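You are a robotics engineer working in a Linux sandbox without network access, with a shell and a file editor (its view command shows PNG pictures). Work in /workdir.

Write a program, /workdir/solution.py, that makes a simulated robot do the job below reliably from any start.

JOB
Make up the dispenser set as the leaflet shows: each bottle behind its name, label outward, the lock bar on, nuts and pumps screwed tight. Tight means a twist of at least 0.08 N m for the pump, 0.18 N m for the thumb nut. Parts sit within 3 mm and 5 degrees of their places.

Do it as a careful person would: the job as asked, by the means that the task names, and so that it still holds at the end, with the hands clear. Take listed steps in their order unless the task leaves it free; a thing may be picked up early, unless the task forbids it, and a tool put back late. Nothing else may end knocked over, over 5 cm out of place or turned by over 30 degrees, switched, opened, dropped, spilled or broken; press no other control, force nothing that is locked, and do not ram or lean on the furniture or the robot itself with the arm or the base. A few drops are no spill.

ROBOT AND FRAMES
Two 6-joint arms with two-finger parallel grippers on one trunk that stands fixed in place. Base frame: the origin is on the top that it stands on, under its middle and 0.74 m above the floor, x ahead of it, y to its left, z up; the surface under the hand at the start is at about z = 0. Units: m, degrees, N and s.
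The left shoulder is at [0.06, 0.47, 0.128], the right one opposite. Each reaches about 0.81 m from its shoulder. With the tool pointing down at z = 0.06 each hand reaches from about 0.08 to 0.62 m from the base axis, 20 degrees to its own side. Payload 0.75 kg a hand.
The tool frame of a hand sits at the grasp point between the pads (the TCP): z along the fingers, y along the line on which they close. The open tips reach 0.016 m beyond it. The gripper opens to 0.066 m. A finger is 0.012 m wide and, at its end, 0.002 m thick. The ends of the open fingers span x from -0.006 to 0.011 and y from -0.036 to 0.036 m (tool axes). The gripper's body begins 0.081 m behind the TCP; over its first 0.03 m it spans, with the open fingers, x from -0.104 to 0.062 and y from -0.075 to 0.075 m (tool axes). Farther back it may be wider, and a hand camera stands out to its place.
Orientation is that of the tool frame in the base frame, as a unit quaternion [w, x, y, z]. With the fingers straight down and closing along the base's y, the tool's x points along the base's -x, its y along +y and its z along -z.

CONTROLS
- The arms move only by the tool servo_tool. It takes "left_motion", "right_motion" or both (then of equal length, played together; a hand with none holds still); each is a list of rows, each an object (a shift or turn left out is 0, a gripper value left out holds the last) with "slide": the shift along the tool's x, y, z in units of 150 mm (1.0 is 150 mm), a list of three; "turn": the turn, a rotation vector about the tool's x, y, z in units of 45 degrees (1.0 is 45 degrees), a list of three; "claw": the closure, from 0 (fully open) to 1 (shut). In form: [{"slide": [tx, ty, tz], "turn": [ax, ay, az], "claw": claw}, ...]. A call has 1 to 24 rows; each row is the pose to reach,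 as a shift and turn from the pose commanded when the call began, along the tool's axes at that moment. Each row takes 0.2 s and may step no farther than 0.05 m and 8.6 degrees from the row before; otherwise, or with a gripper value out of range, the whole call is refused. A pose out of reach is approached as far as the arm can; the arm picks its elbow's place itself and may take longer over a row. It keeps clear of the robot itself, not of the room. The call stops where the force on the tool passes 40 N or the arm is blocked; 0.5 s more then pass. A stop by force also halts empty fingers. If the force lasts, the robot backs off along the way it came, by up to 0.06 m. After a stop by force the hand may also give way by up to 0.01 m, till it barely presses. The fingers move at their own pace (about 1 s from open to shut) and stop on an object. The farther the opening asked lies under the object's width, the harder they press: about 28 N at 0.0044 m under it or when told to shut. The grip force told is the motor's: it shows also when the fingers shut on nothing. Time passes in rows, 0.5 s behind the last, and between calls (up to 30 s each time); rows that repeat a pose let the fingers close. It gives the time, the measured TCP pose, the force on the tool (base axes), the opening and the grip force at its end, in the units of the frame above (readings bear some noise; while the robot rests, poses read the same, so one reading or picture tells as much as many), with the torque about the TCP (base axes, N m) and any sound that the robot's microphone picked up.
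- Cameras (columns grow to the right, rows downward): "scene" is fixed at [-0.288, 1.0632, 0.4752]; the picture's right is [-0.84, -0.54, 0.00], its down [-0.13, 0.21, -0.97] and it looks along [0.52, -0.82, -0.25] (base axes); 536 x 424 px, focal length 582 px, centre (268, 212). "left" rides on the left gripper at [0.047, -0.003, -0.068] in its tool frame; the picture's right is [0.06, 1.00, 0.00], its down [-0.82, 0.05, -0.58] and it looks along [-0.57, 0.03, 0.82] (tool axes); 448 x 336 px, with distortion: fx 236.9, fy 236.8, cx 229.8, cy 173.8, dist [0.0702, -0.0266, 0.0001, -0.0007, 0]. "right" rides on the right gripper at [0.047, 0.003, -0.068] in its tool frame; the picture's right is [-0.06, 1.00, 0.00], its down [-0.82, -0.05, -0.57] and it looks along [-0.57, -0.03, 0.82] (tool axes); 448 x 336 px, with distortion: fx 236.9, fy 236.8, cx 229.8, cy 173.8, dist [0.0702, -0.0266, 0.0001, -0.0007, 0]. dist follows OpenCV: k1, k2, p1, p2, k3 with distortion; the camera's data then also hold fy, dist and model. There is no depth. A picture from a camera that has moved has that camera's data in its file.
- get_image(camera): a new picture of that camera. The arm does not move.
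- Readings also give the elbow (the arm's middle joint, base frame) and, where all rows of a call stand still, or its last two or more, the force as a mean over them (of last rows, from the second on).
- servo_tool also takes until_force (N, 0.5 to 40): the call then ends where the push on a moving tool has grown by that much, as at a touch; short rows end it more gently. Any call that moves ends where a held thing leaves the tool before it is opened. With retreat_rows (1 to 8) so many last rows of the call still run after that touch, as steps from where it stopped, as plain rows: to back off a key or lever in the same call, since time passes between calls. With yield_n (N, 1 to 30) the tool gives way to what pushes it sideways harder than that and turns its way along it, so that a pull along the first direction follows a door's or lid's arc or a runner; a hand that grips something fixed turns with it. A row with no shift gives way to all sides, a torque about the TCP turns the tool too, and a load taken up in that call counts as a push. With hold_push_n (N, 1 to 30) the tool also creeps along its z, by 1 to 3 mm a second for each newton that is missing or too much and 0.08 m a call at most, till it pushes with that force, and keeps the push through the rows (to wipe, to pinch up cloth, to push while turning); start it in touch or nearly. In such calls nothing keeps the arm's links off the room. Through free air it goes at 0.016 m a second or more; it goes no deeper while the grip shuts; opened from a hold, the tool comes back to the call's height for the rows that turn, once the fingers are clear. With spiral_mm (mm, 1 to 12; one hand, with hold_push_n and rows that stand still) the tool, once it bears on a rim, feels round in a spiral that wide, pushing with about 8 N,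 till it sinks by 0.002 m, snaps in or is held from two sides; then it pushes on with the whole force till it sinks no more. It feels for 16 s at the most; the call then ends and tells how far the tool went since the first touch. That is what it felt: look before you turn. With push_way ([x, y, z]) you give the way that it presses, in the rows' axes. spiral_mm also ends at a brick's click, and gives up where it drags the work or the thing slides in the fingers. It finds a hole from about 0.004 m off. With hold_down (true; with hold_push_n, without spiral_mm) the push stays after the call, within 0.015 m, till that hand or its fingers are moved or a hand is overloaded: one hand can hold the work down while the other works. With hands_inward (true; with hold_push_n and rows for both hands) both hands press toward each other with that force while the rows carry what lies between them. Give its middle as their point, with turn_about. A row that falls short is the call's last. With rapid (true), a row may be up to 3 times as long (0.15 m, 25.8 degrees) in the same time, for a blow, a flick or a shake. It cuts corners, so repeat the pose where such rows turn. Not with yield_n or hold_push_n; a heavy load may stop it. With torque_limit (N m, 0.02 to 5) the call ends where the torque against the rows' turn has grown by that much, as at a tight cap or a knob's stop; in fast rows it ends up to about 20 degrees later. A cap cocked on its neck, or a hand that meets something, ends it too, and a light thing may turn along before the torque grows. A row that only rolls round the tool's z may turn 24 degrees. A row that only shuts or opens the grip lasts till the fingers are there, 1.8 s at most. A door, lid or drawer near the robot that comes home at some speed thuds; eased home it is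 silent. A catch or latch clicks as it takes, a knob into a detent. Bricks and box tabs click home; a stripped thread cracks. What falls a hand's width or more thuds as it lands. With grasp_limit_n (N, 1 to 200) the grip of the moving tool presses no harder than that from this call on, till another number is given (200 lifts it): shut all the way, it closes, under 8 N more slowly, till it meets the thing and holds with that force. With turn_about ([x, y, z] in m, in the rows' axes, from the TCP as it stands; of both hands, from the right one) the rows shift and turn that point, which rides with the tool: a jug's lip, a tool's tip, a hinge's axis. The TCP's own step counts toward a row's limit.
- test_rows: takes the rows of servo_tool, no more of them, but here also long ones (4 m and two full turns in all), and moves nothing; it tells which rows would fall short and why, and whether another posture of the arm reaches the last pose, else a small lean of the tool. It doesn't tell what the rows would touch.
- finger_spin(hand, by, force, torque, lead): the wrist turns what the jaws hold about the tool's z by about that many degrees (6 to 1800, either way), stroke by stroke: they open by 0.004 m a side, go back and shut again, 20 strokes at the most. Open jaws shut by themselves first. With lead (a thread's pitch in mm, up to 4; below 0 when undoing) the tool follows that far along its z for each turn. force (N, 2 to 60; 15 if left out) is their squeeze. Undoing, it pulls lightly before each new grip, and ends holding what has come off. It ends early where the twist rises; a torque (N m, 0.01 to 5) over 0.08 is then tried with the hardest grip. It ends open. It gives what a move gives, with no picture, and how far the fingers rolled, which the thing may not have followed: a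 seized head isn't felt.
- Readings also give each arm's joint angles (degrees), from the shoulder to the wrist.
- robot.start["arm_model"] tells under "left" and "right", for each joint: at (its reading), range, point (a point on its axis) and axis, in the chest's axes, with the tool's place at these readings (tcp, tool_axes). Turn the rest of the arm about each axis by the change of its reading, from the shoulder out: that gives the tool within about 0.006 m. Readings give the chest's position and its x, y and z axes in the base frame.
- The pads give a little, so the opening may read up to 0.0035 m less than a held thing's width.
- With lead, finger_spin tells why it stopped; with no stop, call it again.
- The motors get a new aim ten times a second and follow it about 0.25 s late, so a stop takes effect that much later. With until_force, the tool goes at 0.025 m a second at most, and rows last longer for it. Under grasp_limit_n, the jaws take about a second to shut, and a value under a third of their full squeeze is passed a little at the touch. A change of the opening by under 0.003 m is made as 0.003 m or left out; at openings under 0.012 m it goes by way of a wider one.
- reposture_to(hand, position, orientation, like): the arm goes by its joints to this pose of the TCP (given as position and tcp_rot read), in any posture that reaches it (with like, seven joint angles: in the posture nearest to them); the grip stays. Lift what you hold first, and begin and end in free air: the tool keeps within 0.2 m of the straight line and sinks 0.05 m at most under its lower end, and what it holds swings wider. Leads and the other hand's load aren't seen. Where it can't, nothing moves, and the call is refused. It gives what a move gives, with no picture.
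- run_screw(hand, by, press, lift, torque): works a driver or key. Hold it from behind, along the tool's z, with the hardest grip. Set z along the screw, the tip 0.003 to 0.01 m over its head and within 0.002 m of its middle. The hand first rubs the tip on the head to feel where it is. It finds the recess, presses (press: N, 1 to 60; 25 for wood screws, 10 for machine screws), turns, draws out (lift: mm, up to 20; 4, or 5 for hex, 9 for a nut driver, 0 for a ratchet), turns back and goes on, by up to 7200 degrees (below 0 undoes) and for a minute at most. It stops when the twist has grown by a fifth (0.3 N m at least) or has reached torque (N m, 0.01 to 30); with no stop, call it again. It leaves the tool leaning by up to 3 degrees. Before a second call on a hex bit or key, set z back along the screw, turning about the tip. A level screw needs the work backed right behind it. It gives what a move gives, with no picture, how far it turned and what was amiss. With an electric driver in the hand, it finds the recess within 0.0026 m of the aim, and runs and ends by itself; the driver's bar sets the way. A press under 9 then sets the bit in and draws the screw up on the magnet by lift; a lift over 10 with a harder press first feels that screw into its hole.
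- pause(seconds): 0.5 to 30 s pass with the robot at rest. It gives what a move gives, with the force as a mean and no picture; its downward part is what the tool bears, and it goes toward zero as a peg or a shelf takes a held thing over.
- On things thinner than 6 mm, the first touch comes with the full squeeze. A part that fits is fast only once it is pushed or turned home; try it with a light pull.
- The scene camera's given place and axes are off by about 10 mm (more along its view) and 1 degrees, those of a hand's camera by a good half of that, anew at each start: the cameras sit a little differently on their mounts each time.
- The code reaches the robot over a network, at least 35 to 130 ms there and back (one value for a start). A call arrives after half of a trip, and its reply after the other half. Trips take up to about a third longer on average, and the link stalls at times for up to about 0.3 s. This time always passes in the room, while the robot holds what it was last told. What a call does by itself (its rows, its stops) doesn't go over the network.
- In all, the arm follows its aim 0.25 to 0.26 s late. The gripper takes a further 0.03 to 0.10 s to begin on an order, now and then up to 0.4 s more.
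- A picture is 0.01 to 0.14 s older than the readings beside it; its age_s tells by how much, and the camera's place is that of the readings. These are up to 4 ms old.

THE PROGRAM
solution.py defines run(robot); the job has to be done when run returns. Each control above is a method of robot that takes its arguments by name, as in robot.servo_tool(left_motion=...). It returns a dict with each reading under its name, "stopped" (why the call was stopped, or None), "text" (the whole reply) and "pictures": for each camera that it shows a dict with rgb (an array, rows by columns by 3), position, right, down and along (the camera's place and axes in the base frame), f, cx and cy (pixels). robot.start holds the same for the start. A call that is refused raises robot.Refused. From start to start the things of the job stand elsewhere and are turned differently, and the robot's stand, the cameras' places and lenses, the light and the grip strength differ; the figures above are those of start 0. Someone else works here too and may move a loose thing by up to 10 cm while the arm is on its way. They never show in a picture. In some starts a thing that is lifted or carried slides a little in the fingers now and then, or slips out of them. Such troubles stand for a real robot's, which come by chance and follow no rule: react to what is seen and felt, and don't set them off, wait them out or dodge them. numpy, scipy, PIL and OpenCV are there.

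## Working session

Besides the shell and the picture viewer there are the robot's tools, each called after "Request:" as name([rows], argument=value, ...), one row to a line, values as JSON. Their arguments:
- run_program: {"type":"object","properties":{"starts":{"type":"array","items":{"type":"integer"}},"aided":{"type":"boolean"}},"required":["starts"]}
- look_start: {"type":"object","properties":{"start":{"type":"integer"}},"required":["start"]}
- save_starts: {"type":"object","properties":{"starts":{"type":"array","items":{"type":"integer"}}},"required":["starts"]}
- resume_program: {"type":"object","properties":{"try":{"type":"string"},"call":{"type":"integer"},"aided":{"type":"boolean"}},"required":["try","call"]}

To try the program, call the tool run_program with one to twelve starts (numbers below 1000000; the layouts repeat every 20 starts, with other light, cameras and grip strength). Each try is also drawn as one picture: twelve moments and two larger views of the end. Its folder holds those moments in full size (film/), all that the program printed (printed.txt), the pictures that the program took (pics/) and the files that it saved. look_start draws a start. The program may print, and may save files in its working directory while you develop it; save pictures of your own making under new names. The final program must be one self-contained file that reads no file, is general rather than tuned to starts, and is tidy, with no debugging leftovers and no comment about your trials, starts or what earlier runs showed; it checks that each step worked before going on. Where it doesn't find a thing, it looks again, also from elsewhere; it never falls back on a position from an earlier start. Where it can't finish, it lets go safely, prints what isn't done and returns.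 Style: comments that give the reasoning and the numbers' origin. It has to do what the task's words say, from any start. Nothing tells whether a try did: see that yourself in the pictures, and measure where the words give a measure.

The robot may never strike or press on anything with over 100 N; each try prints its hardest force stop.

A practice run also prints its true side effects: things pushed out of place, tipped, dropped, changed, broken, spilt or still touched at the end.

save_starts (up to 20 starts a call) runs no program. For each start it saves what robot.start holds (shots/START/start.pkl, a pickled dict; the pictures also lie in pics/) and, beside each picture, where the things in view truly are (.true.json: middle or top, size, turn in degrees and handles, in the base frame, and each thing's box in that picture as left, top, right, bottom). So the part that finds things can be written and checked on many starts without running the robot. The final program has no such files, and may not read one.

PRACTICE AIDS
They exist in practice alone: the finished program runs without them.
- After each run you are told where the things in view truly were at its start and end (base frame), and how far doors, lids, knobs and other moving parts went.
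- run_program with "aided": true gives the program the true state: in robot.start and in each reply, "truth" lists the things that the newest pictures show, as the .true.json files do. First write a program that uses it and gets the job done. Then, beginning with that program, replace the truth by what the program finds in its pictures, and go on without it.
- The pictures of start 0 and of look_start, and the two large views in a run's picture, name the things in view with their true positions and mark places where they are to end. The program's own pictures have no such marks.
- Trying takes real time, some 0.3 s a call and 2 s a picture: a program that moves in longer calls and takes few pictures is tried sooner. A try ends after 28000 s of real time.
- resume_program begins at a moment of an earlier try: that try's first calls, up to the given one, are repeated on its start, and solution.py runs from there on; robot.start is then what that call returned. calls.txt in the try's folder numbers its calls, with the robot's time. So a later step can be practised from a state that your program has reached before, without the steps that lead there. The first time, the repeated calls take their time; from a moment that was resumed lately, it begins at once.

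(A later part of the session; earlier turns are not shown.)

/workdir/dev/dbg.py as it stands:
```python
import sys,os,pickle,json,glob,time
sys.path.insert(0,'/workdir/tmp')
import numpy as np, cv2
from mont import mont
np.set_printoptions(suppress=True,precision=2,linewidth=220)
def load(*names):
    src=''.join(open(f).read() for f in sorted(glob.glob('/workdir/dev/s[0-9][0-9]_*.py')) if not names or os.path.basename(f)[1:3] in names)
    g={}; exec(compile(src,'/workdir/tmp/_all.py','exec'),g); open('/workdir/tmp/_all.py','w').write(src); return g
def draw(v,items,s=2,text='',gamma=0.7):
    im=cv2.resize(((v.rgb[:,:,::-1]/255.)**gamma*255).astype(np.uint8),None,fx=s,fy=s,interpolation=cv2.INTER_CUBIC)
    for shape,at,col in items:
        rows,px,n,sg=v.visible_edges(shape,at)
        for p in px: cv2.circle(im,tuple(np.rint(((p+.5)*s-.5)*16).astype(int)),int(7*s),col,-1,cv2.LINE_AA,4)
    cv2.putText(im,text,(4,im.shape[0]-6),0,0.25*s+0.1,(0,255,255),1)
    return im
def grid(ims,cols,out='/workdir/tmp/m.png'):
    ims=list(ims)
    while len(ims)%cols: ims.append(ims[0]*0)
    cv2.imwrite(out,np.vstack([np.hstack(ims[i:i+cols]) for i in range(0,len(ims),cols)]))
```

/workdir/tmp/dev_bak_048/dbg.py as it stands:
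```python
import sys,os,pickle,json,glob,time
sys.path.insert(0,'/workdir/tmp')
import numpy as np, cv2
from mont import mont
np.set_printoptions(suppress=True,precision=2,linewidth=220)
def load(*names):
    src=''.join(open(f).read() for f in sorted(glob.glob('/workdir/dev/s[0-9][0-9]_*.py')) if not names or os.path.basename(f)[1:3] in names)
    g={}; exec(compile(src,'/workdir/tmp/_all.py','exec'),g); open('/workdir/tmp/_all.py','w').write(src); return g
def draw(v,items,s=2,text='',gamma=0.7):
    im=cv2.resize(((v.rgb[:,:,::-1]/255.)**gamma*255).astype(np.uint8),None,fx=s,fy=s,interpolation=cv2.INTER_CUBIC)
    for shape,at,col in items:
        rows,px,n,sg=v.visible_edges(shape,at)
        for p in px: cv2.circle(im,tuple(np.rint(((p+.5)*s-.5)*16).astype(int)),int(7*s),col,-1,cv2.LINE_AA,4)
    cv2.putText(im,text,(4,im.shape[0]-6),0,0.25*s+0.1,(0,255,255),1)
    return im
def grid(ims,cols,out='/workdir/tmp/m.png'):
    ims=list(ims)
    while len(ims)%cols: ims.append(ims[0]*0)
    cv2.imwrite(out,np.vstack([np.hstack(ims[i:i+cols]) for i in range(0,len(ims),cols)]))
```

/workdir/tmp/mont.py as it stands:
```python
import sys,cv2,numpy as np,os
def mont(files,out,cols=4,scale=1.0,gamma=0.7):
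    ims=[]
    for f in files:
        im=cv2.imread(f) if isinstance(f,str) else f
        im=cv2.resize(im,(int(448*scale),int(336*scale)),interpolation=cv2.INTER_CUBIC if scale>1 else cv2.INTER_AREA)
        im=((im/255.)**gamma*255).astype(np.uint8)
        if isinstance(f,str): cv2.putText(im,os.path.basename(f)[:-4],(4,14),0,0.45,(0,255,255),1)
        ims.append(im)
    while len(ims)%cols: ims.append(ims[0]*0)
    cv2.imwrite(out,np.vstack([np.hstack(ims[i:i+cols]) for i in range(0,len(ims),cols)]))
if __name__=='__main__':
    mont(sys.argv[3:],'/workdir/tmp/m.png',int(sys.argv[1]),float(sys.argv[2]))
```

```bash
cd /workdir; cat dev/s90_nuts.py dev/s95_job.py dev/devlog.py dev/e15.py
```

```text
# ---------------------------------------------------------------- nuts and pumps

class Thread:
    """How a part screws on (mm). It rests at rim over its place when it misses the
    thread's end, and at start when it has dropped onto the thread."""

    def __init__(self, lead, start, rim, width, tight):
        self.lead, self.start, self.rim, self.width = mm(lead, start, rim, width)
        self.tight = tight                          # N m, as the task asks
        self.turn = 2 * np.pi * start / lead        # from start to tight
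        self.opening = self.width + 14 * MM


THREADS = {NUT: Thread(lead=1, start=6, rim=12, width=26, tight=0.18),
           PUMP: Thread(lead=4, start=8, rim=14, width=32, tight=0.08)}
PUMP_SEAT = 120.5 * MM
PUMP_TOP = 39.5 * MM
# Grips on the roll's axis. A nut carried by its upper 8 mm stays upright when it is
# pushed from below; turning is done with the tips 5 mm over the part's foot.
CARRY_GRIP = mm(0, 0, 26)
TURN_GRIP = mm(0, 0, 21)
ROLL_FRICTION = 0.14    # N m; the most that the last joint reads when it turns freely


class ScrewWork(BarWork):
    def hang_on(self, arm):
        """Drop the held part onto its thread, and let go. There is under 1 mm of play, less
        than the arm can aim, so the part is set on the rim and feels its way round."""
        thing, thread = arm.held, THREADS[arm.held.kind]
        for _ in range(4):
            arm.go(self.hand_for(arm, thing.goal, thread.rim + 20 * MM), pace=0.005)
            arm.settle(self.hand_for(arm, thing.goal, thread.rim + 20 * MM), 3 * MM, height=4 * MM)
            self.measure(arm)
            arm.settle(self.hand_for(arm, thing.goal, thread.rim + 8 * MM), 1 * MM, [thing.at[:3, 3]], 5)
            arm.go(self.hand_for(arm, thing.goal, thread.rim), pace=0.002)
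            if length(self.measure(arm)[0, :2]) < 3.5 * MM:
                # A harder push than 2 N would tip the part between the fingertips.
                arm.call("servo_tool", **{arm.side + "_motion": [{}] * 4}, hold_push_n=2, spiral_mm=3)
                self.measure(arm)       # a part that has tipped takes two looks to follow
                off = self.measure(arm)[0]
                if off[2] < (thread.start + thread.rim) / 2 and length(off[:2]) < 4.5 * MM and tilt_of(thing.pose) < 12 * DEG:
                    arm.relax()
                    arm.set_fingers(thread.opening)
                    arm.held, thing.turned = None, 0.0
                    return self.on_thread(thing, yaw_of(thing.pose))
            arm.relax()
            arm.go(shifted(arm.pose, 0.025 * UP), pace=0.003)
            self.measure(arm)
            if tilt_of(DOWN @ thing.at) > 6 * DEG:
                break
        raise Trouble(f"the {thing.name} does not go onto its thread")

    def on_thread(self, thing, yaw):
        """Note the part as upright, with this yaw, and as high as its turns put it."""
        thread = THREADS[thing.kind]
        height = (self.stand.pose @ thing.goal)[2, 3] + thread.start * max(0, 1 - thing.turned / thread.turn)
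        at = inverse(self.stand.pose) @ upright(*thing.pose[:2, 3], height, yaw)
        thing.put(self.stand, at, spread_of(1, (0.5, 0.5, 3)))

    def rise_over(self, arm, pump):
        """Lift the open fingers clear of the nozzle, which they would turn back with them."""
        T = arm.eased(raised(arm.pose, pump.pose[2, 3] + PUMP_TOP + 0.03))     # the tips 0.014 m over it
        arm.go(T, pace=0.012)
        arm.settle(T, 8 * MM, height=5 * MM)

    def turn_back(self, arm, thing, low):
        """Turn the open hand back about the part, as far as the angle low allows."""
        if thing.kind is NUT:
            return arm.roll(low - arm.rolled)
        # The nozzle has to lie between the fingers, one way or the other.
        heading = heading_of(-arm.pose[:3, 0])
        turn = low + (arm.rolled + heading - heading_of(thing.pose[:3, 1]) - low) % np.pi - arm.rolled
        self.rise_over(arm, thing)
        arm.roll(turn)
        arm.go(hand_pose(thing.pose[:3, 3] + TURN_GRIP + 5 * MM * UP, heading - turn), pace=0.008)

    def centre_on(self, arm, thing, point=(0, 0, 0)):
        """Centre this point of the hand on the part by eye, and shut the fingers."""
        thing.loosen(spread_of((2, 2, 1), 0))   # what counts here is its place from the hand
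        self.track(arm.view(), thing, 0.4)
        T = hand_pose(thing.pose[:3, 3] + TURN_GRIP, heading_of(-arm.pose[:3, 0])) @ pose(-np.array(point))
        arm.settle(T, 1.2 * MM, tries=5, height=2 * MM)
        self.grasp(arm, thing, THREADS[thing.kind].width)

    def turn_on(self, arm, thing, angle, pace, **options):
        """Turn the gripped part. The hand goes down with the thread, or it would draw a bottle up."""
        before = arm.rolled
        reply = arm.roll(angle, pace, THREADS[thing.kind].lead * angle / (2 * np.pi), **options)
        thing.turned += arm.rolled - before
        self.on_thread(thing, yaw_of(thing.pose) - (arm.rolled - before))
        note("stroke", by=(arm.rolled - before) / DEG, total=thing.turned / DEG, torque=reply[arm.side + "_wrist_torque"][2], opening=arm.opening)  #DEV
        return reply[arm.side + "_wrist_torque"][2], reply["stopped"]

    def stroke(self, arm, thing, high, free):
        """Turn up to the angle high, and tell whether the twist rose on the way. A stop comes a
        row or two late, so the last 60 degrees go slowly. free collects the idle torques."""
        thread = THREADS[thing.kind]
        while high - arm.rolled > 15 * DEG:
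            fast = thread.turn - 60 * DEG - thing.turned
            angle, pace = (fast, 12 * DEG) if fast > 15 * DEG else (65 * DEG, 3 * DEG)
            torque, stopped = self.turn_on(arm, thing, min(angle, high - arm.rolled), pace, torque_limit=0.07)
            if stopped or torque > np.median(free or [ROLL_FRICTION]) + 0.06:
                return True
            free.append(torque)
        return False

    def tighten(self, arm, thing, friction):
        """Turn on in steps of 3 degrees, and tell whether the twist reached what is asked. It goes
        on to twice that, or till the pads have slid for 9 degrees: sliding, they roll off the part."""
        tight, twists = THREADS[thing.kind].tight, [0.0]
        self.centre_on(arm, thing, PADS)
        while len(twists) < 12 and max(twists) < 2 * tight and sum(np.array(twists) > 0.8 * tight) < 4:
            twists.append(self.turn_on(arm, thing, 3 * DEG, 3 * DEG)[0] - friction)
        note("tighten", twists=np.array(twists), friction=float(friction))  #DEV
        return max(twists) > tight

    def screw(self, arm, thing):
        """Run the part down its thread stroke by stroke, and tighten it."""
        thread, free = THREADS[thing.kind], []
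        low, high = arm.roll_range()
        high -= 35 * DEG        # kept in hand for tightening
        note("range", low=low / DEG, high=high / DEG)  #DEV
        for _ in range(int(1.5 * thread.turn / min(high - low, np.pi)) + 3):
            self.turn_back(arm, thing, low)
            self.centre_on(arm, thing)
            risen = self.stroke(arm, thing, high, free)
            self.stand.loosen(NUDGE)
            arm.set_fingers(thread.opening)
            if not risen:
                continue
            tight = self.tighten(arm, thing, np.median(free or [ROLL_FRICTION]))
            if tight and thing.turned < 0.75 * thread.turn:     # it has jammed askew: undo it and start anew
                self.turn_on(arm, thing, low - arm.rolled, 12 * DEG)
                thing.turned, tight = max(0, thing.turned), False
            arm.set_fingers(thread.opening)
            if tight:
                note("screwed", total=thing.turned / DEG)  #DEV
                thing.goal = upright(*thing.goal[:3, 3], yaw_of(thing.at))
                self.join(thing)
                return arm.go(arm.eased(raised(arm.pose, self.ceiling(arm))), pace=0.015)
        thing.turned = None
        raise Trouble(f"the {thing.name} turns without getting tight")

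    def return_to(self, arm, thing):
        """Come back with the open hand to a part that is already on its thread."""
        heading = self.outward(arm, thing.middle)
        if thing.kind is PUMP:
            heading += wrap(heading_of(thing.pose[:3, 1]) - heading, np.pi)
        T = hand_pose(thing.pose[:3, 3] + TURN_GRIP, heading)
        self.travel(arm, arm.eased(raised(T, self.ceiling(arm))), THREADS[thing.kind].opening)
        view = arm.view()
        if not self.track_stand(view) or not self.track(view, thing, 0.4):
            thing.turned = None
            raise Trouble(f"the {thing.name} is no longer where it was seen")
        arm.go(hand_pose(thing.pose[:3, 3] + TURN_GRIP + 5 * MM * UP, heading), pace=0.008)

    def locate_nut(self, nut):
        place = nut.middle if nut.known else np.array([0.36, 0.28, 0])
        for view in self.sweep(self.left, place):
            for other in self.nuts:
                if other is not nut and not (other.known or other.placed):
                    self.sight(view, other, place, 0.2)
            if self.sight(view, nut, place, 0.2):
                return
        raise Trouble("a thumb nut was not found")

    def set_nut(self, nut, end):
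        arm = self.left
        if nut.turned is None:
            self.locate_nut(nut)
            nut.turn(self.outward(arm, nut.middle) - yaw_of(nut.pose))
            across = wrap(yaw_of(self.stand.pose), np.pi) - 90 * DEG
            nut.goal = upright(end, 0, BAR_SEAT + BAR_THICKNESS, across - yaw_of(self.stand.pose))
            self.pick(arm, nut, hand_pose(CARRY_GRIP, 0), 26 * MM, 44 * MM, 1.2 * MM)
            arm.go(shifted(arm.pose, 0.03 * UP), pace=0.008)
            self.check_hold(arm)
            self.travel(arm, self.hand_for(arm, nut.goal, 0.04))
            self.measure(arm)
            self.hang_on(arm)
        else:
            self.return_to(arm, nut)
        self.screw(arm, nut)

    def find_nozzle(self, view, pump):
        """Turn the pump's frame to where the picture shows all three edges of its nozzle."""
        def clearness(at):
            edges = [view.visible_edges(edge, at, 1.5)[1:] for edge in NOZZLE]
            return np.prod([view.steps(*edge, 2)[1].max(1).mean() if len(edge[0]) > 2 else 0 for edge in edges])

        turns = np.arange(0, 360, 4) * DEG
        scores = np.array([clearness(pump.seen_from(view.arm.camera) @ upright(0, 0, 0, turn)) for turn in turns])
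        best = turns[scores.argmax()]
        rival = scores[np.abs(wrap(turns - best)) > 20 * DEG].max()
        note("nozzle", turn=best / DEG, best=float(scores.max()), other=float(rival))  #DEV
        pump.turn(best)
        pump.loosen(spread_of(0, (0, 0, 4)))
        return scores.max() > max(0.6, 1.15 * rival)

    def locate_pump(self, pump):
        """Look straight down on the pump, which shows where its nozzle points."""
        for heading in (0, 90, -60):
            if not pump.known:
                self.survey_rack(pump)
            view = self.look_at(self.right, carry(pump.pose, mm(0, 0, 30)), heading * DEG, 0.14, -10 * DEG)
            pump.loosen(spread_of((3, 3, 1), (0.5, 0.5, 3)))
            if view is None:
                continue
            seen = self.sight(view, pump, pump.middle, 0.12) if pump.turned is None else self.track_stand(view)
            if seen and self.find_nozzle(view, pump):
                self.track(view, pump)
                return
        raise Trouble("a pump was not found")

    def feed_tube(self, arm):
        """Lower the held pump's tube through the neck, whose bore leaves it 5 mm of play."""
        pump, rim = arm.held, THREADS[PUMP].rim

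        def at(height):     # of the collar over the neck
            return self.hand_for(arm, pump.goal, rim + height, (0, 0, -min(height, TUBE)))

        self.travel(arm, at(TUBE + 0.02))
        for _ in range(3):
            self.measure(arm)
            arm.settle(at(TUBE + 0.011), 1.5 * MM, [carry(pump.at, (0, 0, -TUBE))])
            self.measure(arm)
            off = carry(pump.seen_from(self.stand), (0, 0, -TUBE)) - pump.goal[:3, 3]
            if length(off[:2]) < 2.5 * MM:
                return arm.go(at(TUBE), at(0.06), at(0.04), pace=0.005)
        raise Trouble("the pump's tube cannot be brought over the neck")

    def set_pump(self, pump, bottle):
        arm = self.right
        self.locate_pump(pump)
        if pump.turned is None:
            # It gets tight after two whole turns, so put on facing front it ends as in the leaflet.
            pump.goal = pose((bottle.goal[0, 3], 0, PUMP_SEAT))
            grips = [hand_pose(TURN_GRIP, h * DEG) for h in (90, -90)]
            grips.sort(key=lambda grip: (self.stand.pose @ pump.goal @ grip)[1, 0])
            grip = self.choose_grip(arm, pump, grips, self.stand.pose @ pump.goal, 46 * MM)
            self.pick(arm, pump, grip, 32 * MM, 46 * MM, 1.2 * MM)
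            arm.go(arm.eased(shifted(arm.pose, (TUBE + 0.01) * UP), carry(pump.at, (0, 0, -TUBE))), pace=0.012)
            self.check_hold(arm)
            self.feed_tube(arm)
            self.hang_on(arm)
        else:
            self.return_to(arm, pump)
        self.screw(arm, pump)


# ---------------------------------------------------------------- the job

class Job(ScrewWork):
    def free_hands(self):
        """Stand what a hand holds where it came from, open the fingers, and go up."""
        for arm in self.arms:
            thing = arm.held
            if thing and arm.opening > arm.grasp - 4 * MM:
                arm.relax()
                self.put_back(arm, min(GAPE, arm.grasp + 14 * MM))
            elif thing:
                thing.attach(None, 0)
                thing.known, arm.held = False, None
            if arm.squeeze > 5:
                arm.relax()
                arm.set_fingers(min(GAPE, arm.opening + 14 * MM))
            if arm.pose[2, 3] < self.ceiling(arm) - 0.015:
                arm.go(arm.eased(raised(arm.pose, self.ceiling(arm))), pace=0.015)

    def persist(self, step, *details):
        """Do a step. After a trouble, free the hands, see where the stand is, and try again."""
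        for attempt in range(5):
            try:
                if attempt:
                    self.free_hands()
                    if self.stand.known:
                        self.survey_stand(self.left, self.stand.middle, 1)
                return step(*details)
            except Trouble as trouble:
                note("TROUBLE", text=str(trouble))  #DEV
                problem = trouble
        raise problem

    def place_stand(self):
        for arm, near in ((self.left, np.array([0.37, 0.03, 0])), (self.right, None)):
            self.survey_stand(arm, self.stand.middle if self.stand.known else near, 3)
        self.bring_stand()

    def steps(self):
        """The leaflet's steps in their order, each with what is done after it."""
        for arm in self.arms:
            yield f"finding the {arm.side} camera", self.calibrate, arm
        yield "bringing the stand within reach", self.place_stand
        yield "reading the names", self.read_names
        for bottle in self.bottles:
            yield f"the {bottle.name}", self.set_bottle, bottle
        yield "the lock bar", self.set_bar
        for nut, end, which in zip(self.nuts, (-POST, POST), ("first", "second")):
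            yield f"the {which} thumb nut", self.set_nut, nut, end
        for pump, bottle in zip(self.pumps, self.bottles):
            yield f"the pump of the {bottle.name}", self.set_pump, pump, bottle


def run(robot):
    job = Job(robot)
    steps = list(job.steps())
    try:
        while steps:
            job.persist(*steps[0][1:])
            note("DONE", step=steps[0][0])  #DEV
            steps.pop(0)
        print("The dispenser set is made up.")
    except Trouble as trouble:
        print(f"Gave up, as {trouble}. Not done: {', '.join(step[0] for step in steps)}.")
    try:
        job.free_hands()
        for arm in job.arms:
            if not arm.parked:
                job.park(arm)
    except Trouble as trouble:
        print(f"The hands are not clear, as {trouble}.")


# ================================================================ DEV ONLY
import pickle, time, os
class _Dev:
    views=[]; log=[]; scene=None; calls=0; replies=[]; truth={}; lines=[]
def _f(v,k=1): return '['+' '.join('%.1f'%(x*k) for x in np.ravel(v))+']'
def _p(T): return '%s yaw %.1f tilt %.1f'%(_f(T[:3,3],1000),yaw_of(T)/DEG,min(tilt_of(T),np.pi-tilt_of(T))/DEG)
def say(*a): _Dev.lines.append('%3d '%_Dev.calls+' '.join(str(x) for x in a))
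def _flush(view):
    if getattr(view,'drawn',None) is None: return
    s=2; im=cv2.resize(((view.rgb[:,:,::-1]/255.)**.7*255).astype(np.uint8),None,fx=s,fy=s,interpolation=cv2.INTER_CUBIC)
    for i,(px,col,text) in enumerate(view.drawn):
        for p in px: cv2.circle(im,tuple(np.rint(((p+.5)*s-.5)*16).astype(int)),18,col,-1,cv2.LINE_AA,4)
        cv2.putText(im,text,(4,im.shape[0]-8-24*i),0,.7,col,2)
    cv2.putText(im,str(view.call)+' '+view.arm.side,(4,24),0,.8,(0,255,255),2)
    cv2.imwrite('v%03d.jpg'%view.call,im,[1,88])
def note(what,**k):
    if what=='try': return
    if what=='scene': _Dev.scene=k['scene']
    elif what=='view':
        for v in _Dev.views: _flush(v)
        v=k['view']; v.drawn=[]; v.call=_Dev.calls or (0 if v.arm.side=='left' else 999); _Dev.views=[v]
    elif what=='fit':
        v,f=k['view'],k['fit']
        if f is None: say('  ',k['name'],'NOT FOUND'); v.drawn.append(([],(0,0,255),k['name']+' none')); return
        free=v.free
        if k['name']=='fingers': v.free=v.whole
        px=v.visible_edges(k['shape'],f.at)[1]; v.free=free
        text='%s r%.2f m%.2f n%d c%.2f s%.0f'%(k['name'],getattr(f,'rating',f.match),f.match,f.count,getattr(f,'share',0),getattr(f,'surprise',0))
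        v.drawn.append((px,((0,255,0),(255,255,0),(255,0,255))[len(v.drawn)%3] if k['ok'] else (0,0,255),text))
        t=k.get('thing'); extra=''
        if t is not None:
            extra=_p(v.pose@f.at) if t.parent is None or t.parent not in (v.arm.hand,) else 'in hand '+_f(six(DOWN@v.arm.camera.at@f.at)/[MM,MM,MM,DEG,DEG,DEG])
        say('  ',v.arm.side[0],'OK ' if k['ok'] else 'BAD',text,extra)
        _Dev.log.append(dict(call=v.call,name=k['name'],side=v.arm.side,at=f.at,info=f.info,ok=k['ok'],angles=v.arm.joints.angles.copy(),opening=v.arm.opening,mount=v.arm.camera.at.copy(),match=f.match,
            held=v.arm.held.name if v.arm.held else None,zeros=v.arm.joints.zeros.copy(),world=None if t is None else t.pose,inhand=t is not None and t.parent is v.arm.hand,placed=t is not None and t.parent is _Dev.scene.stand))
    elif what=='go':
        d=k['at'][:3,3]-k['T'][:3,3]; r=_Dev.replies[-1][2]
        say(k['side'][0],'go',_f(k['T'][:3,3],1000),'hd %.0f lean %.0f'%(heading_of(-k['T'][:3,0])/DEG,180-tilt_of(k['T'])/DEG),'off',_f(d,1000),_f(six(k['at']@inverse(k['T']))[3:]/DEG),'F',_f(r[k['side']+'_wrist_force']),'lag',_f((k['arm'].aim-k['arm'].joints.angles)/DEG),'mv',_f((k['arm'].joints.angles-k['before'])/DEG),k['stopped'] or '')
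    else: say(what,{a:(_p(b) if getattr(b,'shape',0)==(4,4) else np.round(b,4).tolist() if isinstance(b,(np.ndarray,float)) else b) for a,b in k.items()})
class _Recorder:
    def __init__(s,robot): s._r=robot; s.start=robot.start; s.Refused=robot.Refused; _Dev.replies.append(('start',{},s._strip(robot.start)))
    def _strip(s,r):
        r=dict(r); r['pictures']={c:{a:b for a,b in p.items() if a!='rgb'} for c,p in (r.get('pictures') or {}).items()}; return r
    def __getattr__(s,name):
        def call(**k):
            _Dev.calls+=1
            try: r=getattr(s._r,name)(**k)
            except s.Refused as e:
                _Dev.replies.append((name,k,str(e))); say('REFUSED',name,str(e)[:300]); raise
            _Dev.replies.append((name,k,s._strip(r)))
            if name not in('get_image',) and (name!='servo_tool' or len(k)>1 or r['stopped']):
                t=r['text']; own=[l for l in t.split('\n') if not l.startswith(('left_','right_','chest','time_s','left joints','right joints'))]
                say('CALL',name,{a:b for a,b in k.items() if 'motion' not in a},'t',r.get('time_s'),' | '.join(own)[:600])
            return r
        return call
_run=run
def run(robot):
    t0=time.time()
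    try: _run(_Recorder(robot))
    except BaseException:
        import traceback; say(traceback.format_exc()); raise
    finally:
        for v in _Dev.views: _flush(v)
        if _Dev.scene:
            for a in _Dev.scene.arms: say(a.side,'zeros',_f(a.joints.zeros/DEG),'mount',_f((a.camera.at-a.told_mount)[:3,3],1000),'sag',_f(a.sag/DEG))
            for t in _Dev.scene.things:
                if t.known: say(t.name,_p(t.pose))
        say('real',round(time.time()-t0),'cpu',round(time.process_time()))
        open('dev.txt','w').write('\n'.join(_Dev.lines)+'\n'); pickle.dump(dict(replies=_Dev.replies,log=_Dev.log),open('log.pkl','wb'))


def run(robot):
    job = Job(robot)
    rng = np.random.default_rng(int(abs(robot.start['left_position'][0]) * 1e4))
    for s in list(job.steps())[:4]:
        job.persist(*s[1:])

    def drop(arm, T):
        thing = arm.held
        arm.go(shifted(arm.pose, (0.09 if thing.kind is PUMP else 0.03) * UP))
        plain, share = arm.call, rng.uniform(0.05, 0.9)
        if not job.other(arm).parked:
            job.park(job.other(arm))

        def call(control, **o):
            rows = o.get(arm.side + '_motion')
            if rows and len(rows) > 6:
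                for r in rows[int(share * len(rows)):]:
                    r['claw'] = 0.0
            return plain(control, **o)
        arm.call = call
        try:
            job.travel(arm, T)
        except Trouble as t:
            pass
        arm.call = plain
        say('DROPPED', thing.name, _p(arm.pose))
        thing.attach(None, 0); thing.known = False; thing.placed = False; arm.held = None
        arm.relax(); arm.set_fingers(GAPE)
        arm.go(arm.eased(raised(arm.pose, 0.2)))

    def attempt(f, *a):
        try:
            f(*a)
        except Trouble as t:
            say('TROUBLE', t)
            job.free_hands()

    def nut(nut, end):
        arm = job.left
        nut.turn(job.outward(arm, nut.middle) - yaw_of(nut.pose))
        nut.goal = upright(end, 0, 0.116, wrap(yaw_of(job.stand.pose), np.pi) - 90 * DEG - yaw_of(job.stand.pose))
        job.pick(arm, nut, hand_pose(CARRY_GRIP, 0), 26 * MM, 44 * MM, 1.2 * MM)
        drop(arm, job.hand_for(arm, nut.goal, 0.04))

    def pump(pump, bottle):
        arm = job.right
        job.locate_pump(pump)
        pump.goal = pose((bottle.goal[0, 3], 0, PUMP_SEAT))
        grips = [hand_pose(TURN_GRIP, h * DEG) for h in (90, -90)]
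        job.pick(arm, pump, job.choose_grip(arm, pump, grips, job.stand.pose @ pump.goal, 46 * MM), 32 * MM, 46 * MM, 1.2 * MM)
        drop(arm, job.hand_for(arm, pump.goal, 0.114, (0, 0, -TUBE)))

    def bar():
        arm, bar = job.right, job.bar
        if abs(wrap(yaw_of(bar.pose) - yaw_of(job.stand.pose))) > 90 * DEG:
            bar.turn(np.pi)
        bar.goal = pose((0, 0, BAR_SEAT))
        grips = [grip_at(x * MM, 16 * MM, h * DEG) for x in (33, -33) for h in (0, 180)]
        job.pick(arm, bar, job.choose_grip(arm, bar, grips, job.stand.pose @ bar.goal, 56 * MM), 44 * MM, 56 * MM)
        drop(arm, job.hand_for(arm, bar.goal, 0.05))

    def bottle(b):
        arm = job.left
        job.locate_bottle(b)
        grips = [grip_at(0, BOTTLE_SHOULDER - 2 * MM, h * DEG) for h in (90, -90, 0, 180)]
        job.pick(arm, b, job.choose_grip(arm, b, grips, job.stand.pose @ b.goal, GAPE), 48 * MM)
        drop(arm, job.hand_for(arm, b.goal, 0.06))

    attempt(job.locate_bottle, job.bottles[0])
    attempt(job.locate_nut, job.nuts[0]); attempt(job.locate_nut, job.nuts[1])
    for n, e in zip(job.nuts, (-POST, POST)):
        if n.known: attempt(nut, n, e)
    attempt(job.survey_rack, job.bar)
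    attempt(bar)
    for p, b in zip(job.pumps, job.bottles):
        if p.known: attempt(pump, p, b)
    for b in job.bottles:
        attempt(bottle, b)
    items, data = [], []
    def keep(v, item):
        r = _Dev.replies[-1][2]
        for t in r.get('truth') or []:
            if t['name'].split()[-1] in ('bottle', 'bar', 'pump', 'nut') and all(t['name'] != u['name'] or length(np.subtract(t['centre'], u['centre'])) > 0.01 for u in items):
                items.append(t)
        data.append(dict(call=v.call, item=item, side=v.arm.side, pose=v.pose, free=np.packbits(v.free), rgb=cv2.imencode('.png', v.rgb.astype(np.uint8))[1], pic=r['pictures'][v.arm.side], truth=r.get('truth'), stand=job.stand.pose, rack=job.rack.pose if job.rack.known else None))
    for arm in job.arms:
        for x, y in ((0.22, 0.3), (0.4, 0.3), (0.4, 0.13), (0.2, 0.13)):
            here = np.array([x, arm.sign * y, 0])
            v = job.look_at(arm, here, job.outward(arm, here), 0.32)
            if v: keep(v, None)
    for t in sorted(items, key=lambda t: t['centre'][1]):
        arm = job.left if t['centre'][1] > 0 else job.right
        for turn, dist, off in ((0, 0.28, 0.04), (60, 0.28, 0.04), (-40, 0.18, 0.01)):
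            here = np.array(t['centre']) + rng.uniform(-off, off, 3) * (1, 1, 0)
            try:
                v = job.look_at(arm, here, job.outward(arm, here) + arm.sign * turn * DEG, dist)
            except Trouble:
                continue
            if v: keep(v, t)
    pickle.dump(data, open('ds.pkl', 'wb'))
```

```bash
cd /workdir; ls runs | tail -40 | tr '\n' ' '; echo; for d in runs/*; do if [ -f $d/dev.txt ]; then n=$(grep -c "CALL servo_tool.*left the tool" $d/dev.txt); if [ $n -gt 0 ]; then echo "$d $n: $(grep -B0 "CALL servo_tool.*left the tool" $d/dev.txt | cut -c1-60 | tr '\n' '|')"; fi; fi; done; cat tmp/ds.py tmp/q2.py
```

```text
024_start9 025_start9 026_start9 027_start9 028_start9 029_start9 030_start9 031_start9 032_start9 033_start9 034_start9 035_start9 036_start9 037_start9 038_start9 039_start9 040_start3 041_start3 042_start9 043_start9 044_start3 045_start3 046_start100 046_start101 046_start102 046_start105 046_start106 046_start107 047_start1 047_start10 047_start3 047_start4 047_start8 047_start9 048_start101 048_start102 048_start105 048_start106 048_start13 048_start14 
runs/029_start9 1: 402 CALL servo_tool {} t 529.5 stopped in row 2 (left hand):|
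runs/041_start3 1: 308 CALL servo_tool {} t 442.8 heard: thud | stopped in row |
runs/044_start3 3: 279 CALL servo_tool {} t 452.4 stopped in row 1 (left hand):|--|303 CALL servo_tool {'torque_limit': 0.126} t 483.3 stopped |--|440 CALL servo_tool {'torque_limit': 0.126} t 686.3 stopped |
runs/045_start3 2: 295 CALL servo_tool {'torque_limit': 0.126} t 474.9 stopped |--|414 CALL servo_tool {} t 643.5 heard: thud | stopped in row |
runs/046_start105 1: 228 CALL servo_tool {} t 342.7 stopped in row 5 (left hand):|
runs/046_start107 1:  55 CALL servo_tool {} t 94.9 stopped in row 3 (left hand): |
runs/048_start102 1:  25 CALL servo_tool {} t 43.5 stopped in row 2 (left hand): |
import sys; sys.path.insert(0,'/workdir/dev')
from dbg import *
G=load(); G['note']=lambda *a,**k: (G.__setitem__('last',k) if a[0]=='fit' else None)
globals().update({k:v for k,v in G.items() if k not in('draw','grid','load')})
def data(old=True):
    out=[]
    for f in sorted(glob.glob('/workdir/runs/048*/ds.pkl')):
        for x in pickle.load(open(f,'rb')):
            x['start']=f.split('start')[1].split('/')[0]; x['rgb']=cv2.imdecode(x['rgb'],1); x['free']=np.unpackbits(x['free'])[:336*448].reshape(336,448)>0; out.append(x)
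    if old:
        for s in(1,3,4,8,9,10): out+=[dict(x,item=None) for x in pickle.load(open('/workdir/tmp/ds_%d.pkl'%s,'rb')) if 'TOUR' in x['drop']]
    return out
class FakeArm: held=None
def scene(x):
    S=G['Job'].__new__(G['Job']); b=S.belief=Belief(); a=FakeArm(); S.arms=[a]
    a.camera=Frame(b,None,x['pose'],spread_of(2,.5))
    S.stand=Thing(b,'stand',STAND,None); S.stand.put(None,x['stand'],spread_of(1,.3)); S.stand.known=True
    S.rack=Thing(b,'rack',RACK,'pine')
    if x['rack'] is not None: S.rack.put(None,x['rack'],spread_of(2,.3)); S.rack.known=True
    S.things=[S.stand,S.rack]
    v=View(dict(x['pic'],rgb=x['rgb'])); v.free=x['free']; v.arm=a; v.pose=x['pose']
    return S,v
KINDS={'shampoo bottle':(BOTTLE,'green'),'conditioner bottle':(BOTTLE,'white'),'body wash bottle':(BOTTLE,'orange'),'lock bar':(BAR,'red wood'),'thumb nut':(NUT,'brass'),'pump':(PUMP,'black')}
from ds import *
want=sys.argv[1]; part=int(sys.argv[2]) if len(sys.argv)>2 else None
CENTRE={BOTTLE:mm(0,0,61.5),NUT:mm(0,0,9.5),PUMP:mm(0,-6.5,-20.3),BAR:mm(0,0,4)}
D=[x for x in data(False) if x['item'] and want in x['item']['name'] and (x['item']['tilt']>3 or want in('nut','bar') or want=='bottle' and abs(x['item']['centre'][1])<.3)]
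if want=='nut':
    for x in data():
        if not x['item'] and x['start'] in '1 3 4 8 9 10'.split():
            S,v=scene(x)
            for t in x['truth']:
                p=carry(inverse(v.pose),t['centre'])
                if t['name']=='thumb nut' and t['tilt']>3 and v.in_view(p)[1] and length(p)<.42: D.append(dict(x,item=t))
if part is not None: D=D[part::2]
ims=[];ok=0
for x in D:
    S,v=scene(x); it=x['item']; kind,col=KINDS[it['name']]
    t=Thing(S.belief,it['name'],kind,col); S.things.append(t); t0=time.time()
    tries=[]; G['note']=lambda w,**k: tries.append(k['fit']) if w=='try' else G.__setitem__('last',k)
    near=np.array(it['centre'])+(.02,-.02,0); dist=length(v.pose[:3,3]-it['centre'])
    found=S.find(v,t,G['FALLEN'][kind],near,.15 if dist>.23 else .04,.3); f=G['last']['fit']
    def good(f):
        T=v.pose@f.at
        return any(u['name']==it['name'] and length(carry(T,CENTRE[kind])-u['centre'])<.022 and abs(tilt_of(T)/DEG-u['tilt'])<18 for u in x['truth']+[it])
    g=found and good(f); ok+=g
    rg=max([a.rating for a in tries if good(a)],default=0); rb=max([a.rating for a in tries if not good(a)],default=0)
    text='%s/%d d%.0f t%.0f %s r%.2f/%.2f n%d %.0fs'%(x['start'],x['call'],dist*100,it['tilt'],'ok' if g else 'BAD',rg,rb,f.count if f else 0,time.time()-t0)
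    print(text,end=' | ',flush=True)
    if not g or rg<.5: ims.append(draw(v,[(f.shape,f.at,(0,255,0) if g else (0,0,255))] if f else [],1,text))
print('\n',want,ok,'of',len(D))
if ims: grid(ims[:12],3,'/workdir/tmp/m%s.png'%('' if not part else part))
```

```bash
cd /workdir/tmp; (timeout 550 python3 q2.py pump > o1.txt 2>&1 &) ; timeout 550 python3 q2.py bottle 1 > o2.txt 2>&1; sleep 5; cat o1.txt; echo; cat o2.txt; cat ../dev/dbg.py
```

```text
101/255 d28 t90 ok r0.67/0.52 n112 9s | 101/257 d29 t90 ok r0.74/0.56 n101 14s | 101/260 d24 t90 ok r0.62/0.57 n111 6s | 
101/277 d28 t61 ok r0.72/0.66 n103 6s | 101/293 d30 t0 ok r0.69/0.43 n92 1s | 101/297 d19 t0 ok r0.63/0.47 n158 2s | 105/257 d28 t13 ok r0.46/0.44 n99 5s | 105/261 d28 t0 ok r0.71/0.47 n101 1s | 105/265 d18 t0 ok r0.72/0.49 n173 2s | 105/269 d26 t90 BAD r0.16/0.26 n0 1s | 106/241 d26 t0 ok r0.71/0.55 n114 1s | 106/245 d18 t0 ok r0.66/0.44 n171 1s | 14/267 d29 t10 ok r0.55/0.45 n92 4s | 
 bottle 9 of 10
import sys,os,pickle,json,glob,time
sys.path.insert(0,'/workdir/tmp')
import numpy as np, cv2
from mont import mont
np.set_printoptions(suppress=True,precision=2,linewidth=220)
def load(*names):
    src=''.join(open(f).read() for f in sorted(glob.glob('/workdir/dev/s[0-9][0-9]_*.py')) if not names or os.path.basename(f)[1:3] in names)
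    g={}; exec(compile(src,'/workdir/tmp/_all.py','exec'),g); open('/workdir/tmp/_all.py','w').write(src); return g
def draw(v,items,s=2,text='',gamma=0.7):
    im=cv2.resize(((v.rgb[:,:,::-1]/255.)**gamma*255).astype(np.uint8),None,fx=s,fy=s,interpolation=cv2.INTER_CUBIC)
    for shape,at,col in items:
        rows,px,n,sg=v.visible_edges(shape,at)
        for p in px: cv2.circle(im,tuple(np.rint(((p+.5)*s-.5)*16).astype(int)),int(7*s),col,-1,cv2.LINE_AA,4)
    cv2.putText(im,text,(4,im.shape[0]-6),0,0.25*s+0.1,(0,255,255),1)
    return im
def grid(ims,cols,out='/workdir/tmp/m.png'):
    ims=list(ims)
    while len(ims)%cols: ims.append(ims[0]*0)
    cv2.imwrite(out,np.vstack([np.hstack(ims[i:i+cols]) for i in range(0,len(ims),cols)]))
```

```bash
cd /workdir/tmp; sleep 200; cat o1.txt; ps aux | grep q2 | head
```

```text
101/255 d28 t90 ok r0.67/0.52 n112 9s | 101/257 d29 t90 ok r0.74/0.56 n101 14s | 101/260 d24 t90 ok r0.62/0.57 n111 6s | 101/268 d28 t98 ok r0.70/0.59 n117 11s | 101/270 d28 t98 ok r0.73/0.38 n107 10s | 101/272 d23 t98 BAD r0.41/0.55 n119 5s | 105/230 d28 t92 ok r0.73/0.69 n107 22s | 105/232 d28 t92 ok r0.76/0.59 n50 18s | 105/234 d22 t92 BAD r0.27/0.49 n113 8s | 105/236 d29 t90 BAD r0.69/0.69 n79 15s | 105/238 d29 t90 ok r0.64/0.54 n73 11s | 105/240 d22 t90 ok r0.56/0.48 n134 5s | 106/228 d28 t90 ok r0.64/0.57 n118 14s | 106/230 d27 t90 ok r0.72/0.52 n104 19s | 106/232 d23 t90 BAD r0.32/0.44 n59 7s | 13/242 d27 t92 ok r0.62/0.55 n118 20s | 13/244 d27 t92 BAD r0.30/0.53 n78 17s | 13/246 d21 t92 ok r0.68/0.52 n147 8s | agent     7382  0.0  0.0   7696  3204 ?        S    19:36   0:00 timeout 550 python3 q2.py pump
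agent     7412  0.0  0.0   4320  2616 ?        S    19:40   0:00 grep q2
```

```bash
cd /workdir/tmp; sleep 100; cat o1.txt | tr '|' '\n' | tail -22; ls -la m.png
```

```text
 105/232 d28 t92 ok r0.76/0.59 n50 18s 
 105/234 d22 t92 BAD r0.27/0.49 n113 8s 
 105/236 d29 t90 BAD r0.69/0.69 n79 15s 
 105/238 d29 t90 ok r0.64/0.54 n73 11s 
 105/240 d22 t90 ok r0.56/0.48 n134 5s 
 106/228 d28 t90 ok r0.64/0.57 n118 14s 
 106/230 d27 t90 ok r0.72/0.52 n104 19s 
 106/232 d23 t90 BAD r0.32/0.44 n59 7s 
 13/242 d27 t92 ok r0.62/0.55 n118 20s 
 13/244 d27 t92 BAD r0.30/0.53 n78 17s 
 13/246 d21 t92 ok r0.68/0.52 n147 8s 
 13/248 d26 t88 ok r0.66/0.51 n117 15s 
 13/250 d26 t88 ok r0.63/0.49 n107 18s 
 13/252 d21 t88 ok r0.78/0.64 n96 9s 
 13/254 d26 t90 ok r0.70/0.61 n121 13s 
 13/256 d26 t90 ok r0.73/0.56 n127 10s 
 13/258 d22 t90 ok r0.71/0.51 n145 4s 
 14/240 d26 t90 BAD r0.63/0.78 n33 15s 
 14/242 d26 t90 ok r0.79/0.59 n113 16s 
 14/244 d21 t90 ok r0.43/0.42 n145 5s 
 14/246 d26 t83 BAD r0.69/0.77 n32 10s 
 -rw-r--r-- 1 agent agent 2729957 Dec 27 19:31 m.png
```

```bash
cd /workdir/tmp; sleep 45; cat o1.txt | tr '|' '\n' | tail -6; ls -la m.png; ps aux | grep q2 | head -3
```

```text
 14/244 d21 t90 ok r0.43/0.42 n145 5s 
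 14/246 d26 t83 BAD r0.69/0.77 n32 10s 
 14/248 d28 t83 BAD r0.00/0.57 n39 9s 
 14/250 d18 t83 BAD r0.00/0.62 n21 5s 
 
 pump 21 of 30
-rw-r--r-- 1 agent agent 2161619 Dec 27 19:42 m.png
agent     7453  0.0  0.0   4320  2628 ?        S    19:42   0:00 grep q2
```

View /workdir/tmp/m.png

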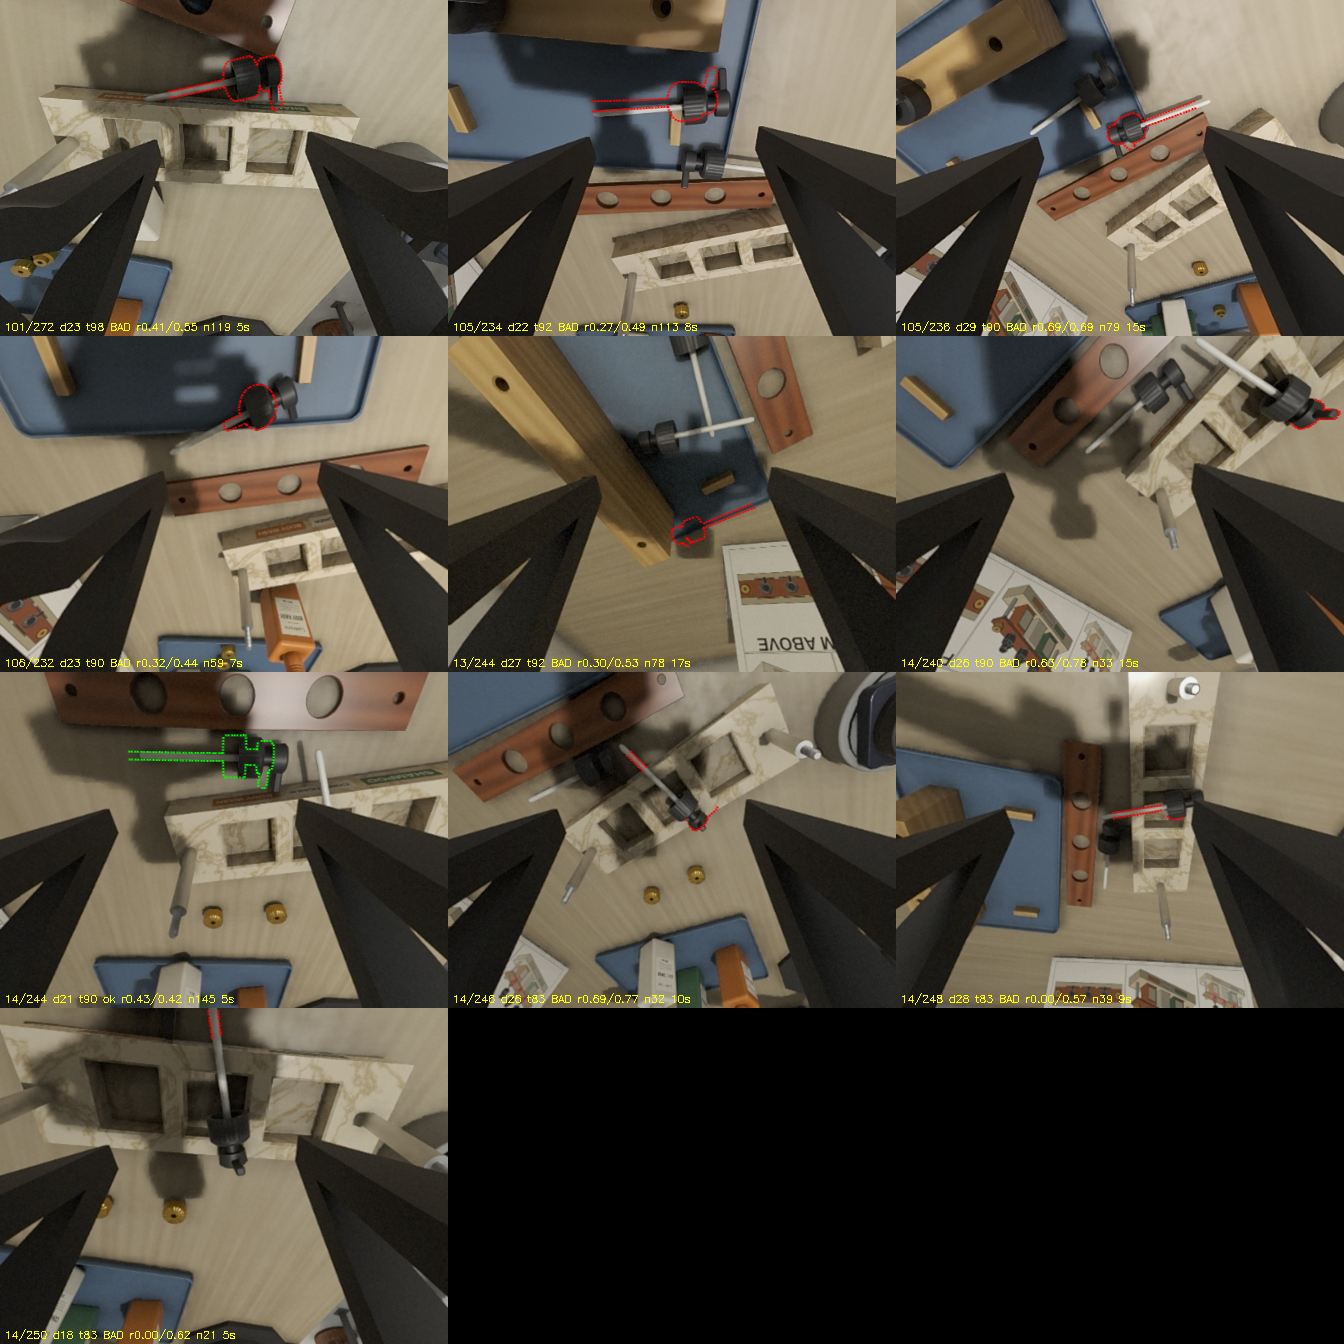

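```bash
cd /workdir; for x in "046_start107 55" "046_start105 228" "041_start3 308" "045_start3 414" "029_start9 402"; do set -- $x; echo "== $1"; awk -v a=$(($2-5)) -v b=$(($2)) '$1>=a && $1<=b' runs/$1/dev.txt | grep -E " go |gripped|CALL servo" | cut -c1-110; done; grep -h "TROUBLE" runs/04[678]*/dev.txt | cut -c5-90 | sort | uniq -c | sort -rn | head -20
```

```text
== 046_start107
 50 l go [362.4 348.0 98.3] hd 4 lean 0 off [-3.4 0.3 -4.3] [0.4 0.9 -0.1] F [0.8 -1.5 2.9] lag [-0.3 -0.0 -0.
 51 l go [362.4 348.0 98.3] hd 4 lean 0 off [-3.3 -0.1 -3.9] [0.2 0.9 -0.1] F [-1.6 0.4 -1.8] lag [-0.3 -0.8 -
 52 l go [362.4 348.0 98.3] hd 4 lean 0 off [-1.0 -0.3 -2.5] [0.3 0.6 -0.0] F [0.0 -0.8 -2.8] lag [-0.3 -1.1 -
 53 l go [362.4 348.0 98.3] hd 4 lean 0 off [0.7 -0.1 -0.8] [-0.0 -0.1 -0.1] F [4.6 -2.4 -0.7] lag [-0.2 -1.0 
 54 gripped {'opening': 0.0475, 'squeeze': 33.4}
 55 CALL servo_tool {} t 94.9 stopped in row 3 (left hand): the held thing left the tool; the commanded pose i
 55 l go [362.9 348.2 127.4] hd 4 lean 0 off [0.4 0.6 3.7] [-0.1 -0.6 -0.1] F [0.3 -0.6 0.4] lag [-0.1 -1.3 -0
== 046_start105
223 l go [394.9 284.3 30.7] hd -30 lean 0 off [-0.9 1.2 -3.4] [0.3 0.4 0.2] F [0.6 1.0 -3.8] lag [0.3 -1.5 -1.
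224 l go [394.9 284.3 30.7] hd -30 lean 0 off [-0.6 0.2 -1.3] [-0.0 0.2 0.2] F [0.6 -0.5 -3.1] lag [0.3 -1.5 -
225 gripped {'opening': 0.0247, 'squeeze': 29.9}
226 l go [394.4 284.2 60.6] hd -30 lean 0 off [-0.4 0.9 -1.4] [0.2 0.3 0.1] F [1.0 0.3 -4.1] lag [0.2 -1.6 -1.
228 CALL servo_tool {} t 342.7 stopped in row 5 (left hand): the held thing left the tool; the commanded pose 
228 l go [352.0 29.6 181.5] hd -78 lean 1 off [42.0 256.2 -44.2] [1.7 1.3 48.2] F [-0.3 -0.1 -0.3] lag [0.1 -0
== 041_start3
306 l go [331.3 11.5 179.1] hd -79 lean 1 off [-0.2 0.8 0.3] [-0.1 -0.2 -0.1] F [-6.9 11.2 -5.7] lag [-0.0 -0.
308 CALL servo_tool {} t 442.8 heard: thud | stopped in row 8 (left hand): the held thing left the tool; the c
308 l go [429.3 321.5 60.0] hd -23 lean 8 off [-54.5 -171.7 116.1] [4.5 3.9 -31.8] F [-2.8 4.0 -1.4] lag [-0.0
== 045_start3
409 l go [340.7 288.0 33.5] hd -33 lean 1 off [-1.4 0.9 -1.9] [0.3 0.5 0.1] F [-2.0 1.6 -3.2] lag [-0.1 -1.4 -
410 l go [340.7 288.0 33.5] hd -33 lean 1 off [0.5 -0.5 -0.7] [-0.2 -0.2 -0.2] F [2.2 -1.5 -2.3] lag [0.0 -1.3
411 gripped {'opening': 0.0246, 'squeeze': 21.2}
412 l go [341.7 288.0 63.0] hd -33 lean 1 off [-1.6 1.0 -1.5] [0.2 0.4 -0.0] F [0.1 -1.4 -4.9] lag [-0.0 -1.4 
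414 CALL servo_tool {} t 643.5 heard: thud | stopped in row 7 (left hand): the held thing left the tool; the c
414 l go [90.6 -30.7 182.4] hd -80 lean 1 off [239.5 309.2 -5.6] [1.1 0.9 44.6] F [-1.2 -0.1 -0.1] lag [-0.0 -
== 029_start9
402 CALL servo_tool {} t 529.5 stopped in row 2 (left hand): the held thing left the tool; the commanded pose 
     21 TROUBLE {'text': 'the pump is no longer where it was seen'}
      5 TROUBLE {'text': 'the names on the stand were not found'}
      4 TROUBLE {'text': 'a thumb nut was not found'}
      3 TROUBLE {'text': 'the thumb nut is no longer where it was seen'}
      1 TROUBLE {'text': 'the left arm was stopped: stopped in row 5 (left hand): the held thi
      1 TROUBLE {'text': 'the left arm was stopped: stopped in row 3 (left hand): the held thi
      1 TROUBLE {'text': 'the conditioner bottle does not go right down'}
      1 TROUBLE {'text': 'the body wash bottle was not found'}
      1 TROUBLE there is no way to take the pump
      1 TROUBLE the thumb nut is no longer where it was seen
      1 TROUBLE the pump was not found
```

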